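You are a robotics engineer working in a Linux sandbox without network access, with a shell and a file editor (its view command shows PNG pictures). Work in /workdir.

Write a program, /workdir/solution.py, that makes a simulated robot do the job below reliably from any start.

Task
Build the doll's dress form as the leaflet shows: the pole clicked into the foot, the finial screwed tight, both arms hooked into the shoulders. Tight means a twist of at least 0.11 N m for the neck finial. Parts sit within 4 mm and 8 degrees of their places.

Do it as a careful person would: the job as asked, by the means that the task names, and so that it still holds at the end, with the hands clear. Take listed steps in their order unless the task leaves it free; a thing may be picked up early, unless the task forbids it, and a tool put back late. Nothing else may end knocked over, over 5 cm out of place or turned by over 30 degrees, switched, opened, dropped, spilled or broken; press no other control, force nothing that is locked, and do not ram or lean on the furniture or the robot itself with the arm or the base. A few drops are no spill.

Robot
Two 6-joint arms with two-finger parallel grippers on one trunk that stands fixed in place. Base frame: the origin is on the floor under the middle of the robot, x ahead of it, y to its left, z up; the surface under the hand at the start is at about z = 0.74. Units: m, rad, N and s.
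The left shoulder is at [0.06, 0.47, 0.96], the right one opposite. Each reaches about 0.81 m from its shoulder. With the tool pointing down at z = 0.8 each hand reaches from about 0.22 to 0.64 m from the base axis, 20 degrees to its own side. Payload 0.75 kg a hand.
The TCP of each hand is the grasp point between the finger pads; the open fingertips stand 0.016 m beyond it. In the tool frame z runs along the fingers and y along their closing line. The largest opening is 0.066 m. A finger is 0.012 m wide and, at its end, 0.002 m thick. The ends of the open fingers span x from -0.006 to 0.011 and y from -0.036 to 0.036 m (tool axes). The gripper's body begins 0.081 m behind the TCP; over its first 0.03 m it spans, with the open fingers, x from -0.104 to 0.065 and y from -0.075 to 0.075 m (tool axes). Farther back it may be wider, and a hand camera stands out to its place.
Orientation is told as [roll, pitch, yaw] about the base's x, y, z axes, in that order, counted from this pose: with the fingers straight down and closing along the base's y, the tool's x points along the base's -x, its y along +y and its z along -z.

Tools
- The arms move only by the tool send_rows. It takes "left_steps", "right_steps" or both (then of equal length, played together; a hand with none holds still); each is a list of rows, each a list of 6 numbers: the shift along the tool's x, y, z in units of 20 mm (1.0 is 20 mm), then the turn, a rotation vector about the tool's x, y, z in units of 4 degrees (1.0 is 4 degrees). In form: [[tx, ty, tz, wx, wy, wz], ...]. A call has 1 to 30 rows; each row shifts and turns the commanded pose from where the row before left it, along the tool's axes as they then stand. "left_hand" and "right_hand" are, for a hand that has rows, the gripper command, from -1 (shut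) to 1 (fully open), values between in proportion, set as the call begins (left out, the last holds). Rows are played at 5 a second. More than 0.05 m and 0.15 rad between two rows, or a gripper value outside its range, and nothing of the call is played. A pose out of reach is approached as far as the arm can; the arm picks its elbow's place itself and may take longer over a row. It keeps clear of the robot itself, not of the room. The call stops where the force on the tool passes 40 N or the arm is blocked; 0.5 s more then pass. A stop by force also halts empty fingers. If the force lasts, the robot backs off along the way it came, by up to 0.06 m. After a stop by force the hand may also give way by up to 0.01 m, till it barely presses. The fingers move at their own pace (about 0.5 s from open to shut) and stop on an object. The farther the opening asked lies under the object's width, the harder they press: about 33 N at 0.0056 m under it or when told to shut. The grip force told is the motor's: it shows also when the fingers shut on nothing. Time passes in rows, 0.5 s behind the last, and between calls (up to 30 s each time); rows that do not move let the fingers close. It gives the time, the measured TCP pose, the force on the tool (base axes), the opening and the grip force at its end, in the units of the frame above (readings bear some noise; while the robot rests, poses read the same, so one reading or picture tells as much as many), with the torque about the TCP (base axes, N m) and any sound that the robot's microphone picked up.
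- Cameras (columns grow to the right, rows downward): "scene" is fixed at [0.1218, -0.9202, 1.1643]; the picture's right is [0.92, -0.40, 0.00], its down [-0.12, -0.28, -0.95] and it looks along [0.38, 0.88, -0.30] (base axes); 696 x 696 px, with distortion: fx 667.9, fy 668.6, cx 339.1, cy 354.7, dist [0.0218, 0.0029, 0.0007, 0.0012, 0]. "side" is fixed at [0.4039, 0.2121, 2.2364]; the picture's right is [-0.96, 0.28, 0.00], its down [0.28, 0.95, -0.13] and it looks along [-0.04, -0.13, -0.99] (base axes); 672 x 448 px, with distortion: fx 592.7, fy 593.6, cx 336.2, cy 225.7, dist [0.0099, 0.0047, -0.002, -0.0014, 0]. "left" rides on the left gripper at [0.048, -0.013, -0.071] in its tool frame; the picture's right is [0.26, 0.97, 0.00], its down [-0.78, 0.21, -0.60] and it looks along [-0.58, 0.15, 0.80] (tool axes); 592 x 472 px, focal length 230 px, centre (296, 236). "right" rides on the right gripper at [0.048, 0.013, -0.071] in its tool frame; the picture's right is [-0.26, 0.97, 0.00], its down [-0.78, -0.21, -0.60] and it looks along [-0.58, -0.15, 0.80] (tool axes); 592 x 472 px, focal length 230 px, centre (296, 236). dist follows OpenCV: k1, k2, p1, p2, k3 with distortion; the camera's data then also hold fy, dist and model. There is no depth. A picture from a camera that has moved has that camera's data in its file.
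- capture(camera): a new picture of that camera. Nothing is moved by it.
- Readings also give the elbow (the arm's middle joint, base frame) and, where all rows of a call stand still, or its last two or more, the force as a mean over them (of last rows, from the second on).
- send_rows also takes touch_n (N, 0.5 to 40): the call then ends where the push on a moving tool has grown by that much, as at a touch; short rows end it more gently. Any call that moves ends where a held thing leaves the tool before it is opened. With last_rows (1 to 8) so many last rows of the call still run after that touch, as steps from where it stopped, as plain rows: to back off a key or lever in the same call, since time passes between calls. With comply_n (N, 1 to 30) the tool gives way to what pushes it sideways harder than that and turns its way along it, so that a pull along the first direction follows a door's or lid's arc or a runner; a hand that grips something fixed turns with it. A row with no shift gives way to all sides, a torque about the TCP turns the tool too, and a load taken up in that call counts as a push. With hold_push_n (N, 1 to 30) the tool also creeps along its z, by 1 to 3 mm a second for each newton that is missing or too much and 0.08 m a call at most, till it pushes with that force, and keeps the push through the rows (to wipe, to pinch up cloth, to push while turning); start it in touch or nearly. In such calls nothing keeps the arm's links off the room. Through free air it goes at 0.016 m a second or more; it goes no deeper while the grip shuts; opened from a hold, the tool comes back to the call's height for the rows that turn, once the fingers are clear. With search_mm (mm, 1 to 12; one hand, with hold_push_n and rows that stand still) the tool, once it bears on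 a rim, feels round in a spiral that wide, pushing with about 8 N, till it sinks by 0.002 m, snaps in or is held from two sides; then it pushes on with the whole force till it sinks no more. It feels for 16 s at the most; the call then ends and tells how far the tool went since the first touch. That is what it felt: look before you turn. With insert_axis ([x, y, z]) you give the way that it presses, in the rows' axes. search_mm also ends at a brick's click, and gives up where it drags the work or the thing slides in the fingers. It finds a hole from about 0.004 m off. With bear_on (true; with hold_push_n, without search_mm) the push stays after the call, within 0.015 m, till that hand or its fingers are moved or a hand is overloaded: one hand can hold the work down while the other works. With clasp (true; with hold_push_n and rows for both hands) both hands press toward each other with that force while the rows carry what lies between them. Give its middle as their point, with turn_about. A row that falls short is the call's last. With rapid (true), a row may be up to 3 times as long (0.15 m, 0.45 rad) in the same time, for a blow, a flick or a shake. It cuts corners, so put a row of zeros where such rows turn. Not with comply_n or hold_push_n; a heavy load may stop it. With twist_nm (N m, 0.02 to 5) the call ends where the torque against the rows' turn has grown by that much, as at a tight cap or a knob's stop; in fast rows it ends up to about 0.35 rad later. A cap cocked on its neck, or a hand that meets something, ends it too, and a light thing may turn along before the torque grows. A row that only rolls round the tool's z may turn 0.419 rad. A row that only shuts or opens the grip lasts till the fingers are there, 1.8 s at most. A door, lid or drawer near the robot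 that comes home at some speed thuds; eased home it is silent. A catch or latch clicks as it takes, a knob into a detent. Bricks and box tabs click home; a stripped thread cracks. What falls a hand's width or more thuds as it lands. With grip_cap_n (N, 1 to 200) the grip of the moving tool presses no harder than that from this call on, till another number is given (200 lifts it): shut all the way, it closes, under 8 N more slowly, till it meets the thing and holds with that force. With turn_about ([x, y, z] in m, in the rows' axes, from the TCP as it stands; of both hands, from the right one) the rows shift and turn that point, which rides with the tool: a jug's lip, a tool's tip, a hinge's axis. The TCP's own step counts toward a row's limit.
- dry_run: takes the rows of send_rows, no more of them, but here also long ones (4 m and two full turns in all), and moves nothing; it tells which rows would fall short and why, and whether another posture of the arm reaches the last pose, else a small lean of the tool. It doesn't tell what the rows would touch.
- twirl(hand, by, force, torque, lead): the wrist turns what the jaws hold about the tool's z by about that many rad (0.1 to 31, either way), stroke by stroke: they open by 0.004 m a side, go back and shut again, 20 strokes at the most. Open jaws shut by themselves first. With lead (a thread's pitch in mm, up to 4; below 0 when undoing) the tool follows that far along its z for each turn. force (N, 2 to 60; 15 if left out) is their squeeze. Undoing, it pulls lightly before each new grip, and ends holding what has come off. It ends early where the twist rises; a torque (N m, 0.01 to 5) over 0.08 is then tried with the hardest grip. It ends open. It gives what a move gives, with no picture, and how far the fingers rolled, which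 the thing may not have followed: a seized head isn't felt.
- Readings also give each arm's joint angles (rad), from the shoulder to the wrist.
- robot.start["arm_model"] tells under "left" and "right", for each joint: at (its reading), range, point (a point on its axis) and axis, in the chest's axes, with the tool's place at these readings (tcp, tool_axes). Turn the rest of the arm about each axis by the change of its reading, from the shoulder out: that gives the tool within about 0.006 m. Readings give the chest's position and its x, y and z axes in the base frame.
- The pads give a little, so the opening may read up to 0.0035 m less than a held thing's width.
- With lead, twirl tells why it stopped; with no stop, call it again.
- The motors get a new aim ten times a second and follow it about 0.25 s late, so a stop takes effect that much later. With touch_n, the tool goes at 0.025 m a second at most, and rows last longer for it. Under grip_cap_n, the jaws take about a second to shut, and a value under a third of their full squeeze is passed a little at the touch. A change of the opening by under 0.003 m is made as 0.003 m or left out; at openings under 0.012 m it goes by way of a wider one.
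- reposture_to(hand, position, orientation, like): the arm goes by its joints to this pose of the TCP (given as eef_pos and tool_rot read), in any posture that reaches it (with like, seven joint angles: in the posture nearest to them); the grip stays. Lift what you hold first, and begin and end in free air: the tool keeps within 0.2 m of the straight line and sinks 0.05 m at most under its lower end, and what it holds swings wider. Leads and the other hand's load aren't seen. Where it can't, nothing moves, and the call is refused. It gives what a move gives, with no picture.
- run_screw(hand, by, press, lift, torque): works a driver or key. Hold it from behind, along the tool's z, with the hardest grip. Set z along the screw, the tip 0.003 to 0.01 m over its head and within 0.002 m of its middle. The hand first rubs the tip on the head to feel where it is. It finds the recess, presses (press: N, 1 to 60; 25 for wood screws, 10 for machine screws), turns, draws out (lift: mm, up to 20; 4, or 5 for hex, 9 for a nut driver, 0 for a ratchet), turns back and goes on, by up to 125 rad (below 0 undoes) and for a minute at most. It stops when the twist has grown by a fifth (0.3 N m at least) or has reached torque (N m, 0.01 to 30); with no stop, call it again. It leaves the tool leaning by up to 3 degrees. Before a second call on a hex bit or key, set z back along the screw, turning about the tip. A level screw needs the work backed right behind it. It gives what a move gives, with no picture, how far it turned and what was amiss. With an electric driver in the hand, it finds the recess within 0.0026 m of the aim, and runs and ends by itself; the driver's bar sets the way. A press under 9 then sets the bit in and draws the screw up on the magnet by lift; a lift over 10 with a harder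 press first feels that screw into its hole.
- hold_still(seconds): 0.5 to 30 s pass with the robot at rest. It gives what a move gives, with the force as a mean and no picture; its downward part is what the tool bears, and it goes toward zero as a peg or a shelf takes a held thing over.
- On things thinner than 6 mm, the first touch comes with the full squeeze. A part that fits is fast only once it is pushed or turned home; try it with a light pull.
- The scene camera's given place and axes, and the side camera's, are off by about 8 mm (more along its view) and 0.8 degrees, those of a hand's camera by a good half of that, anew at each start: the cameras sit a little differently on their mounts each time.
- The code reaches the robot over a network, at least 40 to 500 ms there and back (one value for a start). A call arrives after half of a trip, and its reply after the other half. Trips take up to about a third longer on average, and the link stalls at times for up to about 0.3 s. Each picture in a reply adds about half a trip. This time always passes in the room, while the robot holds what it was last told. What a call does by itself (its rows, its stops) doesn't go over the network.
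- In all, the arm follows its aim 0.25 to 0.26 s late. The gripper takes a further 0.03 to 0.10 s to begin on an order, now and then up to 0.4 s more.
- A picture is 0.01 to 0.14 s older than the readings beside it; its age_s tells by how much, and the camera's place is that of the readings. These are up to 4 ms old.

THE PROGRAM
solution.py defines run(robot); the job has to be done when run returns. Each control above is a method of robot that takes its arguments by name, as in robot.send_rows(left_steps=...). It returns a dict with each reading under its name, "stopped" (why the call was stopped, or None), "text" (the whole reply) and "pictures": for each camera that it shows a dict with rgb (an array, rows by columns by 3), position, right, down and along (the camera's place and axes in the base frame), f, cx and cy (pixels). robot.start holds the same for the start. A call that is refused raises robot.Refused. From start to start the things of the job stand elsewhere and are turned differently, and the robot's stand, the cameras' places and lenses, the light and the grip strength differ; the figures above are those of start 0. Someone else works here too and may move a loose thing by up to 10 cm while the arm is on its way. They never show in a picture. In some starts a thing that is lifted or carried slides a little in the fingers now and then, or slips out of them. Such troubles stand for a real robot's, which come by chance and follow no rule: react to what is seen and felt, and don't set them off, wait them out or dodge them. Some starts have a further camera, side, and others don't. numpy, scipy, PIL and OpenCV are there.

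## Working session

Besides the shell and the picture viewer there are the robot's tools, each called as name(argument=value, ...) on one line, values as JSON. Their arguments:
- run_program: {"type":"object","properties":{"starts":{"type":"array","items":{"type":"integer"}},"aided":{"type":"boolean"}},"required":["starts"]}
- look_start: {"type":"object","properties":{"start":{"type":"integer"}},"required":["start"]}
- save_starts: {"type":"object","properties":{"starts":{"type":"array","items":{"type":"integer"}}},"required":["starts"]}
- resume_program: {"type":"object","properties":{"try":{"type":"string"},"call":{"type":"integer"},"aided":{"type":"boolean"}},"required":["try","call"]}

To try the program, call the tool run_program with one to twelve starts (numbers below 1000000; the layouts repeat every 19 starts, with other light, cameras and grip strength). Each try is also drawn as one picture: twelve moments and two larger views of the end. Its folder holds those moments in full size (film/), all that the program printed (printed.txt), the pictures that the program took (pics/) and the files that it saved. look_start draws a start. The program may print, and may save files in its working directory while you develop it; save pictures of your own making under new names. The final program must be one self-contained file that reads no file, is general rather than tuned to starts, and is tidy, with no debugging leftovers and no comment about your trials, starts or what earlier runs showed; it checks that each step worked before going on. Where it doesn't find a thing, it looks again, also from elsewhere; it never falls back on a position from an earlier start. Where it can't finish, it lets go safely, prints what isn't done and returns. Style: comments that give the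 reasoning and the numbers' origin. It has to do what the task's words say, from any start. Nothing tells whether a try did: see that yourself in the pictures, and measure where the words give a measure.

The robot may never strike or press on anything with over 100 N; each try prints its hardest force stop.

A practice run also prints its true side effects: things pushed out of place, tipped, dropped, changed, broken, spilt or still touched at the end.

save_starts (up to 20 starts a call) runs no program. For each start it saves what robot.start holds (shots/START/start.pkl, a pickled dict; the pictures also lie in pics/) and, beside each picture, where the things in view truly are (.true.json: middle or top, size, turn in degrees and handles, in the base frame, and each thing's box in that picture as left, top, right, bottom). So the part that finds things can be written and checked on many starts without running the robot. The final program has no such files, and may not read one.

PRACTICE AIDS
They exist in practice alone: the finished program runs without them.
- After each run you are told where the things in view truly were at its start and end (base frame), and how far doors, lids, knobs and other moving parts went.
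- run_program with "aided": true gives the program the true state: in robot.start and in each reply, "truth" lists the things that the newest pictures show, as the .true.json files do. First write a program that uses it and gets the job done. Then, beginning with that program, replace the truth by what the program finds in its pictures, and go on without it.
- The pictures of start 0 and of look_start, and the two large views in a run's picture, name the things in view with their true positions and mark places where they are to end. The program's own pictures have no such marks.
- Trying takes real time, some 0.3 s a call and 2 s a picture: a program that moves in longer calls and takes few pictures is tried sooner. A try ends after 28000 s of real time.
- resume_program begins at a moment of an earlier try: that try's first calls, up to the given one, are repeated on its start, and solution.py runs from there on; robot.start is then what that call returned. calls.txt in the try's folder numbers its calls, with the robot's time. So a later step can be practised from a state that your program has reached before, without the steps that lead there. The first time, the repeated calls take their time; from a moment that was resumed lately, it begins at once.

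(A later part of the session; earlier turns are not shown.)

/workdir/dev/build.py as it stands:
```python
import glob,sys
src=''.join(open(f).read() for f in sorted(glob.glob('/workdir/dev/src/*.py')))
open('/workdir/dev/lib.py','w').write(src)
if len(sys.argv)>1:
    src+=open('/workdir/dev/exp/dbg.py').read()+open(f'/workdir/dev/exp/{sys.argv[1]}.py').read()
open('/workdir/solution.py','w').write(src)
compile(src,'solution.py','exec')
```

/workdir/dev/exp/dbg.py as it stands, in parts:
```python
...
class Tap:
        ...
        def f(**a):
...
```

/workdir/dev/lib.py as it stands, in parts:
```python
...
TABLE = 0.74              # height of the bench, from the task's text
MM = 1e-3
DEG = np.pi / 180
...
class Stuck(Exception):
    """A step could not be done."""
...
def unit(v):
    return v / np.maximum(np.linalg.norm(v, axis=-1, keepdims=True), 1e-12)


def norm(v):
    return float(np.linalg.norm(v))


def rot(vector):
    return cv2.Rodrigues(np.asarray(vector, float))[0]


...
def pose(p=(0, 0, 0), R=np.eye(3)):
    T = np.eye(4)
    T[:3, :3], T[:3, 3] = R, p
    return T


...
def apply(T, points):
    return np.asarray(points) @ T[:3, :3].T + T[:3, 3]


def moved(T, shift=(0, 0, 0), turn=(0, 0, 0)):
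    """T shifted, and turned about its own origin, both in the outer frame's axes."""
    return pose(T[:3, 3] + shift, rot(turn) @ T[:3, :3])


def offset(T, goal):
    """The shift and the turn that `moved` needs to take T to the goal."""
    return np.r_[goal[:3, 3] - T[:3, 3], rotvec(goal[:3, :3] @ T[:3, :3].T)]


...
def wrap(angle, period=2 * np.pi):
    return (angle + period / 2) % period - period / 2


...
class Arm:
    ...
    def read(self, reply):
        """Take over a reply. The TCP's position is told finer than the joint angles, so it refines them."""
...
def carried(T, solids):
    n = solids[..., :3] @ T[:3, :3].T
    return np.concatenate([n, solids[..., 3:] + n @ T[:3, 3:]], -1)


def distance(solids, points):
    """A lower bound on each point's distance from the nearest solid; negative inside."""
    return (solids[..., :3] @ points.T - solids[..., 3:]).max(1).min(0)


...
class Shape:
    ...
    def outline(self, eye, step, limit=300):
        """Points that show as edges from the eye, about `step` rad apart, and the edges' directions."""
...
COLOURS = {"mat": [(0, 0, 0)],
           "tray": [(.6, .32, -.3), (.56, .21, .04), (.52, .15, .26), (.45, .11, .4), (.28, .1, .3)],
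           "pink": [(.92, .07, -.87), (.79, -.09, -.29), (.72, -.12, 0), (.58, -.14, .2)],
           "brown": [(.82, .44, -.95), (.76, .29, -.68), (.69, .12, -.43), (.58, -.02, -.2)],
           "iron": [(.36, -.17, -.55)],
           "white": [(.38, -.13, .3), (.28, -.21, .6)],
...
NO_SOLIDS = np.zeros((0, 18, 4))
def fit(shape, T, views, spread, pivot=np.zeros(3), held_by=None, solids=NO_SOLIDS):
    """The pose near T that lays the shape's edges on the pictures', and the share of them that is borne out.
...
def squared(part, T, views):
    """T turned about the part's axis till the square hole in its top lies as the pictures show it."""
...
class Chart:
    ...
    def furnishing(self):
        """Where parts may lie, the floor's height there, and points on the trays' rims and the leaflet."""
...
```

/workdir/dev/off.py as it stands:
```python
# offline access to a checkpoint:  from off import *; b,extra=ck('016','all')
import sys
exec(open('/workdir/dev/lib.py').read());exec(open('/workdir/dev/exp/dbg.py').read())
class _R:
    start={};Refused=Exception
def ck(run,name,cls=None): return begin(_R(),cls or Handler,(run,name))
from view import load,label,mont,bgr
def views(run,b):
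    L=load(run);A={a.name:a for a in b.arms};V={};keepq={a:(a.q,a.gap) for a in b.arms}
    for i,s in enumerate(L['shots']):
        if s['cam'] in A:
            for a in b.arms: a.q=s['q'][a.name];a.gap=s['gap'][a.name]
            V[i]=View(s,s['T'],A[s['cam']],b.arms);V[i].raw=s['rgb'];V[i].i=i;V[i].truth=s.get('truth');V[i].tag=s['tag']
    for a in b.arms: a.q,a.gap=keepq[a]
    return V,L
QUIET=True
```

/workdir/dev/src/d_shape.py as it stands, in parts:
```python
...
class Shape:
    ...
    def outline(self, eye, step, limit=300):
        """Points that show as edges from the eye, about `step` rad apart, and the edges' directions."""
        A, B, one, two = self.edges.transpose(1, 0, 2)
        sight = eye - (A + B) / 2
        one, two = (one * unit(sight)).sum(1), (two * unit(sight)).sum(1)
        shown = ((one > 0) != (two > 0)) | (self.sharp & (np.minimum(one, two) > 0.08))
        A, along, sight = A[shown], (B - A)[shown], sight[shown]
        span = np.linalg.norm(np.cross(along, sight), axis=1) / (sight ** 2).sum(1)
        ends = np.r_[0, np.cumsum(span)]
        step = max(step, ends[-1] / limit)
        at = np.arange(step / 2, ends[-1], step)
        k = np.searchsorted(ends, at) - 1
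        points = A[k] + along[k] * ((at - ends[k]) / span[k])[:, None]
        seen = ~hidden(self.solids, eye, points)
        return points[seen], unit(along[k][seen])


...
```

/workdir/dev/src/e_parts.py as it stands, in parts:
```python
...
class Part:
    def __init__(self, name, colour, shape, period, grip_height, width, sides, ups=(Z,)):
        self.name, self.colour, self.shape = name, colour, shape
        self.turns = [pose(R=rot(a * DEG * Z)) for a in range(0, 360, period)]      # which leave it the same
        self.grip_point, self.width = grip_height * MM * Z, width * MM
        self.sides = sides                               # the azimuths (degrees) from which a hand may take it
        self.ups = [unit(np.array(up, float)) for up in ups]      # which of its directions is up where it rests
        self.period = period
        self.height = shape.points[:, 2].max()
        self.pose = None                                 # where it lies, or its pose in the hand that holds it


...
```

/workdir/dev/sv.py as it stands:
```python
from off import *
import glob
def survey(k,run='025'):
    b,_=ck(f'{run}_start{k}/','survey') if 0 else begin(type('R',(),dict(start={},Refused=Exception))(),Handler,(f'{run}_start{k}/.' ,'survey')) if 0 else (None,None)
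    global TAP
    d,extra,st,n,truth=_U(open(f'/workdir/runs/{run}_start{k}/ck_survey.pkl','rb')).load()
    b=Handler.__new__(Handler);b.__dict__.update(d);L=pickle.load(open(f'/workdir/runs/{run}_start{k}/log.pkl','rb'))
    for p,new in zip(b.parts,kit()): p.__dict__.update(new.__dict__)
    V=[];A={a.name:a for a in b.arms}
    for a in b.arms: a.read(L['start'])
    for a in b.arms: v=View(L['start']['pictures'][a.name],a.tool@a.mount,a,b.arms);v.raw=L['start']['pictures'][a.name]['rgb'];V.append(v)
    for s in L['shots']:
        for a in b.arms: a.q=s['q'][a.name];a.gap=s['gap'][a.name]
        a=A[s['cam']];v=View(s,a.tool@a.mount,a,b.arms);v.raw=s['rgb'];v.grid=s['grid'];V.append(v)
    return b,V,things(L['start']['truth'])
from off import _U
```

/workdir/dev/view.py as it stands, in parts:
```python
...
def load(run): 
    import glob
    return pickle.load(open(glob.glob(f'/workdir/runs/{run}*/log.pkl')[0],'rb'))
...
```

View /workdir/pics/v.png

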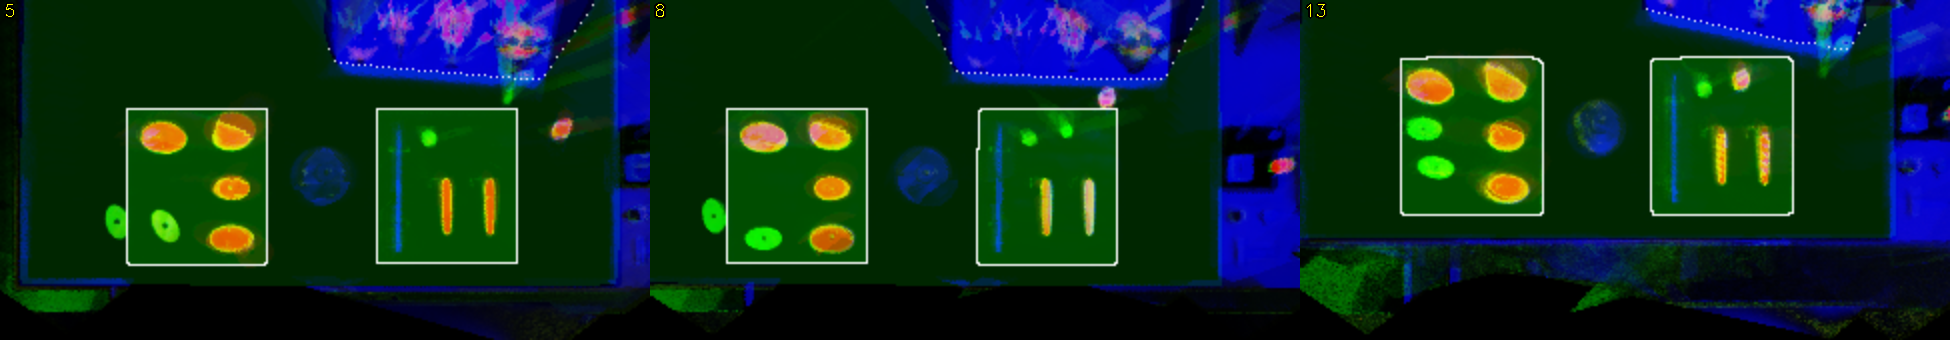

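```bash
cd /workdir/dev; cat > src/f_wchart.py <<'E'


# ---------------------------------------------------------------------------
# Finding things

TRAY, RIM = TABLE + 0.005, TABLE + 0.012       # the trays' floors and rims
STILL = 1e-6                                   # the spread of what a fit is to leave alone
CELL, CELLS = 0.004, (170, 325, 13)            # the space over the bench is charted in cubes
SPACE = (0.1, -0.64, TABLE + 0.008) + CELL * np.moveaxis(np.indices(CELLS), 0, -1)


def tally(views, points):
    votes = sum(view.votes(points.reshape(-1, 3)) for view in views)
    return dict(zip(COLOURS, votes.T.reshape(-1, *points.shape[:-1])))


def patches(mask, least):
    """The mask's patches that are at least so many cells wide, each filled out to its convex outline."""
    mask = cv2.morphologyEx(mask.astype(np.uint8), cv2.MORPH_OPEN, np.ones((least, least)))
    outlines = cv2.findContours(mask, cv2.RETR_EXTERNAL, cv2.CHAIN_APPROX_SIMPLE)[0]
    return cv2.fillPoly(0 * mask, [cv2.convexHull(outline) for outline in outlines], 1) > 0


def shrunk(mask, cells):
    return cv2.erode(mask.astype(np.uint8), np.ones((2 * cells + 1,) * 2)) > 0


class Furnishing:
    """What stays put: the `area` where parts may lie, the `floor` there, and `points` on rims and leaflet."""

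    def __init__(self, views):
        ground = SPACE[:, :, 0]
        votes = tally(views, ground)
        total = sum(votes.values()) + 0.3
        mat = patches(votes["mat"] > 0.6 * total, 5)
        if mat.mean() < 0.1:
            raise Stuck("the cutting mat is not to be seen")
        mat = cv2.fillConvexPoly(mat.astype(np.uint8), cv2.convexHull(cv2.findNonZero(mat.astype(np.uint8))), 1) > 0
        paper = patches(mat & (votes["white"] > 0.35 * total), 6)
        trays = patches(mat & ~paper & (votes["mat"] < 0.5 * total), 40)
        self.area = shrunk(mat, 3) & shrunk(~paper, 4)
        self.floor = np.where(trays, TRAY, TABLE)
        points = [ground[trays & ~shrunk(trays, 1)] * (1, 1, 0) + RIM * Z]
        for y in np.nonzero(paper.any(0))[0][::3]:       # the leaflet is 0.265 m high and leans back by 20 degrees
            points.append(ground[paper[:, y].argmax(), y] + np.outer(np.arange(0, 0.27, 0.012), Z + 0.36 * X))
        self.points = np.concatenate(points)


def resting(part, up):
    """The part's pose on a floor at z = 0 with this side up and its middle over the origin."""
    axis = np.cross(up, Z)
    T = pose(R=rot(np.arccos(up[2]) * (unit(axis) if norm(axis) else X)))
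    return moved(T, -apply(T, part.middle) * (1, 1, 0) - apply(T, part.shape.points)[:, 2].min() * Z)


def likely_poses(part, up, filled, furnishing):
    """The few poses in which the part best fills the cells of its colour and leaves none around it."""
    cells = np.argwhere(furnishing.area & (filled[:, :, :5].max(2) > 0.25))
    low, high = part.shape.points.min(0), part.shape.points.max(0)
    probes = np.random.default_rng(0).uniform(low - 9 * MM, high + 9 * MM, (6000, 3))
    depth = distance(part.shape.solids, probes)
    inside, around = probes[depth < -1 * MM][:150], probes[(depth > 3 * MM) & (depth < 9 * MM)][:200]
    span = 360 if abs(up[2]) < 0.9 else 180 if part.period == 180 else 1
    strides, found = np.array([CELLS[1] * CELLS[2], CELLS[2], 1]), []
    for yaw in np.arange(0, span, min(15, 0.8 / norm(high - low))):      # steps that move its ends by 7 mm at most
        T, score = pose(R=rot(yaw * DEG * Z)) @ resting(part, up), 0
        for sign, probes in ((1, inside), (-1, around)):
            steps = np.rint((apply(T, probes) + (TRAY - SPACE[0, 0, 0, 2]) * Z) / CELL).astype(int)
            steps = steps[(steps[:, 2] >= 0) & (steps[:, 2] < CELLS[2])]
            score = score + sign * filled.take((cells @ strides[:2])[:, None] + steps @ strides, mode="clip").mean(1)
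        found += [(score[k], yaw, cells[k], T) for k in np.argsort(-score)[:150]]
    found.sort(key=lambda f: -f[0])
    best = []
    for score, yaw, cell, T in found:
        if len(best) == 7 or score < max(0.05, 0.4 * found[0][0]):
            break
        # Which way round a long thing lies is left to its edges to tell.
        if all(norm(cell - near) * CELL > 0.025 or span == 360 and abs(wrap(yaw - other, 360)) > 90
               for other, near, _ in best):
            best.append((yaw, cell, T))
    return [moved(T, np.r_[SPACE[x, y, 0, :2], furnishing.floor[x, y]]) for _, (x, y), T in best]


def fit_resting(part, T, views, shift, turn, solids, rough=False):
    """Fit a part that lies on the bench; a `rough` pose may be off in height and lean as well."""
    up, lying = np.abs(T[2, :3]) > 0.7, abs(T[2, 2]) < 0.9
    lean = np.array([2.5, 2.5, 5] if lying else [0.3] * 3) * DEG * (1 if rough else 0.4)
    spread = np.r_[np.where(up, (3 if rough else 1) * MM, shift), np.where(up, turn, lean)]
    T, support = fit(part.shape, T, views, spread, part.middle, solids=solids)
    if part.period == 90 and T[2, 2] > 0.9:
        T, support = fit(part.shape, squared(part, T, views), views, spread / 3, part.middle, solids=solids)
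    return T, support


def find(parts, views, furnishing, solids):
    """Give each part the pose that the views bear out best, or None. `solids` are the things known already."""
    votes = tally(views, SPACE)
    # A cell is empty if a view sees mat or tray through it, and else of the colour that the views see there.
    doubt = 3 * (votes["mat"] + votes["tray"]) + 0.5
    free = np.repeat(furnishing.area[..., None], CELLS[2], 2)

    def take(taken):
        free[free] = np.concatenate([distance(taken, chunk) for chunk in np.array_split(SPACE[free], 100)]) > 3 * MM

    free &= sum(votes[part.colour] for part in parts) > 0.1 * doubt
    if len(solids):
        take(solids)
    for part in sorted(parts, key=lambda part: -part.width):
        filled = free * votes[part.colour] / (votes[part.colour] + doubt)
        fits = [fit_resting(part, T, views, 3 * MM, 5 * DEG, solids, rough=True)
                for up in part.ups for T in likely_poses(part, up, filled, furnishing)]
        part.pose, support = max(fits, key=lambda f: f[1], default=(None, 0))
        if support < 0.58:
            part.pose = None
        else:
            take(carried(part.pose, part.shape.solids))
            solids = np.r_[solids, carried(part.pose, part.shape.solids)]
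E
python3 - <<'E'
s=open('/workdir/dev/src/e_parts.py').read()
s=s.replace("        self.height = ","        self.middle = (shape.points.min(0) + shape.points.max(0)) / 2 * Z\n        self.height = ")
open('/workdir/dev/src/e_parts.py','w').write(s)
E
python3 build.py e8
cat > t10.py <<'E'
from sv import *
import off
TRUE=pickle.load(open('true025.pkl','rb'));ims=[]
np.set_printoptions(precision=2)
_fr=off.fit_resting;LOG={}
def fr(part,*a,**k):
    o=_fr(part,*a,**k);LOG.setdefault(part.name,[]).append(o[1]);return o
off.fit_resting=fr
for k in map(int,sys.argv[1:]):
    b,V,D=survey(k);t=time.time();F=Furnishing(V);LOG.clear();find(b.parts,V,F,NO_SOLIDS);out=[]
    for p in b.parts:
        s=sorted(LOG.get(p.name,[]))[::-1]+[0,0];e='NONE'
        if p.pose is not None:
            e=min((offset(p.pose@u,T) for n,T in TRUE[k].items() if n.split()[-1]==p.name.split()[-1] for u in p.turns),key=lambda e:norm(e*[10,10,10,1,1,1]));e='%.1f/%.0f'%(norm(e[:3])*1e3,norm(e[3:])/DEG)
        out.append('%s %.2f>%.2f %s'%(p.name[:4],s[0],s[1],e))
    print(k,'%.1fs'%(time.time()-t),' | '.join(out))
E
python3 t10.py 1 2 3 5 8 13 15 10
```

```text
1 11.1s foot 0.84>0.16 0.1/0 | pole 0.84>0.71 0.0/0 | slee 0.87>0.18 0.5/0 | hip 0.85>0.27 0.2/0 | lowe 0.95>0.90 0.0/0 | wais 0.85>0.21 0.0/0 | uppe 0.90>0.27 0.1/1 | ches 0.84>0.28 0.1/0 | shou 0.86>0.23 0.1/0 | neck 0.92>0.25 0.1/0 | fini 0.77>0.35 0.5/0 | firs 0.73>0.71 0.2/0 | seco 0.71>0.45 0.3/0
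2 12.3s foot 0.87>0.19 0.3/1 | pole 0.83>0.71 4.3/0 | slee 0.86>0.27 0.8/0 | hip 0.81>0.22 0.2/0 | lowe 0.89>0.84 0.1/1 | wais 0.92>0.21 0.0/0 | uppe 0.84>0.16 0.1/0 | ches 0.90>0.43 0.2/0 | shou 0.79>0.26 0.3/1 | neck 0.89>0.19 1.9/0 | fini 0.83>0.36 1.0/1 | firs 0.76>0.70 0.2/0 | seco 0.70>0.44 0.3/0
3 11.6s foot 0.81>0.32 0.3/0 | pole 0.64>0.64 6.9/0 | slee 0.73>0.08 1.0/0 | hip 0.79>0.27 0.4/0 | lowe 0.86>0.85 0.6/1 | wais 0.90>0.23 0.2/0 | uppe 0.85>0.28 0.1/0 | ches 0.89>0.35 0.5/1 | shou 0.88>0.35 0.3/0 | neck 0.67>0.43 0.7/1 | fini 0.78>0.27 0.7/0 | firs 0.75>0.67 0.9/0 | seco 0.67>0.37 0.6/0
5 12.0s foot 0.83>0.53 0.1/1 | pole 0.81>0.68 0.0/0 | slee 0.93>0.19 0.1/1 | hip 0.81>0.25 0.1/0 | lowe 0.89>0.79 0.0/0 | wais 0.89>0.23 0.1/0 | uppe 0.79>0.27 0.0/1 | ches 0.89>0.26 0.1/0 | shou 0.88>0.31 0.0/0 | neck 0.97>0.19 0.1/0 | fini 0.82>0.33 0.2/1 | firs 0.80>0.76 0.1/0 | seco 0.76>0.44 0.2/0
8 10.9s foot 0.84>0.13 0.3/1 | pole 0.83>0.67 0.1/0 | slee 0.91>0.14 0.0/1 | hip 0.78>0.21 0.1/1 | lowe 0.81>0.79 0.3/1 | wais 0.90>0.38 0.0/0 | uppe 0.79>0.21 0.6/1 | ches 0.90>0.21 0.2/0 | shou 0.85>0.35 0.1/1 | neck 0.90>0.30 0.4/1 | fini 0.87>0.24 0.2/0 | firs 0.73>0.68 1.3/1 | seco 0.68>0.39 0.4/0
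13 11.8s foot 0.85>0.14 0.3/1 | pole 0.82>0.74 0.1/0 | slee 0.89>0.88 0.2/1 | hip 0.73>0.22 0.3/1 | lowe 0.79>0.77 0.1/0 | wais 0.75>0.30 0.1/0 | uppe 0.77>0.22 0.7/0 | ches 0.85>0.31 0.1/1 | shou 0.77>0.25 0.2/1 | neck 0.86>0.26 0.1/0 | fini 0.82>0.50 0.4/0 | firs 0.75>0.65 0.1/0 | seco 0.65>0.52 0.5/2
15 12.2s foot 0.91>0.15 0.2/1 | pole 0.73>0.70 4.3/0 | slee 0.84>0.00 0.6/2 | hip 0.80>0.26 0.1/0 | lowe 0.84>0.82 0.1/0 | wais 0.87>0.29 0.1/0 | uppe 0.82>0.39 0.2/1 | ches 0.92>0.32 0.3/1 | shou 0.86>0.26 0.5/1 | neck 0.86>0.21 0.4/0 | fini 0.87>0.64 0.2/0 | firs 0.68>0.59 0.5/0 | seco 0.59>0.26 0.2/0
10 10.2s foot 0.88>0.12 0.1/1 | pole 0.79>0.75 4.3/0 | slee 0.91>0.19 0.1/0 | hip 0.87>0.11 0.3/0 | lowe 0.83>0.83 0.2/0 | wais 0.86>0.28 0.1/0 | uppe 0.83>0.27 0.0/0 | ches 0.85>0.31 0.2/0 | shou 0.86>0.16 0.1/0 | neck 0.83>0.23 0.1/0 | fini 0.85>0.23 0.3/0 | firs 0.74>0.74 0.4/0 | seco 0.74>0.48 0.3/0
```

```bash
cd /workdir/dev; python3 - <<'E'
s=open('src/d_shape.py').read()
s=s.replace('''        ends = np.r_[0, np.cumsum(span)]
''','''        span /= np.maximum(1, np.linalg.norm(along, axis=1) / 0.035)      # long edges tell no more than short ones
        ends = np.r_[0, np.cumsum(span)]
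''')
open('src/d_shape.py','w').write(s)
s=open('src/f_wchart.py').read()
s=s.replace("np.where(up, (3 if rough else 1) * MM, shift)","np.where(up, (3 if rough else 1) * MM, shift * np.r_[1, 1, 1 + rough])")
s=s.replace("support < 0.58","support < 0.5")
open('src/f_wchart.py','w').write(s)
E
python3 build.py e8; python3 t10.py 1 2 3 5 8 13 15 10 | sed -e 's/foot.*| pole/pole/' -e 's/| slee.*| fini/| fini/'
```

```text
1 10.9s pole 0.75>0.51 0.1/1 | fini 0.77>0.35 0.5/0 | firs 0.71>0.69 0.3/0 | seco 0.69>0.44 0.2/0
2 11.6s pole 0.74>0.47 4.2/1 | fini 0.83>0.36 1.0/1 | firs 0.76>0.71 0.1/0 | seco 0.71>0.44 0.3/0
3 11.1s pole 0.71>0.45 8.0/0 | fini 0.78>0.27 0.7/0 | firs 0.72>0.66 0.9/0 | seco 0.66>0.41 0.4/0
5 10.7s pole 0.71>0.47 0.2/1 | fini 0.82>0.33 0.2/1 | firs 0.79>0.78 0.1/0 | seco 0.78>0.42 0.5/0
8 10.6s pole 0.72>0.41 0.4/0 | fini 0.87>0.24 0.2/0 | firs 0.73>0.69 1.0/0 | seco 0.69>0.37 0.5/0
13 11.8s pole 0.69>0.48 0.3/1 | fini 0.82>0.50 0.4/0 | firs 0.76>0.64 0.2/0 | seco 0.64>0.55 0.1/0
15 11.6s pole 0.67>0.44 0.2/1 | fini 0.87>0.64 0.2/0 | firs 0.68>0.68 0.7/0 | seco 0.60>0.55 0.4/0
10 10.0s pole 0.80>0.59 0.1/0 | fini 0.85>0.23 0.3/0 | firs 0.74>0.73 0.4/0 | seco 0.73>0.47 0.3/0
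```

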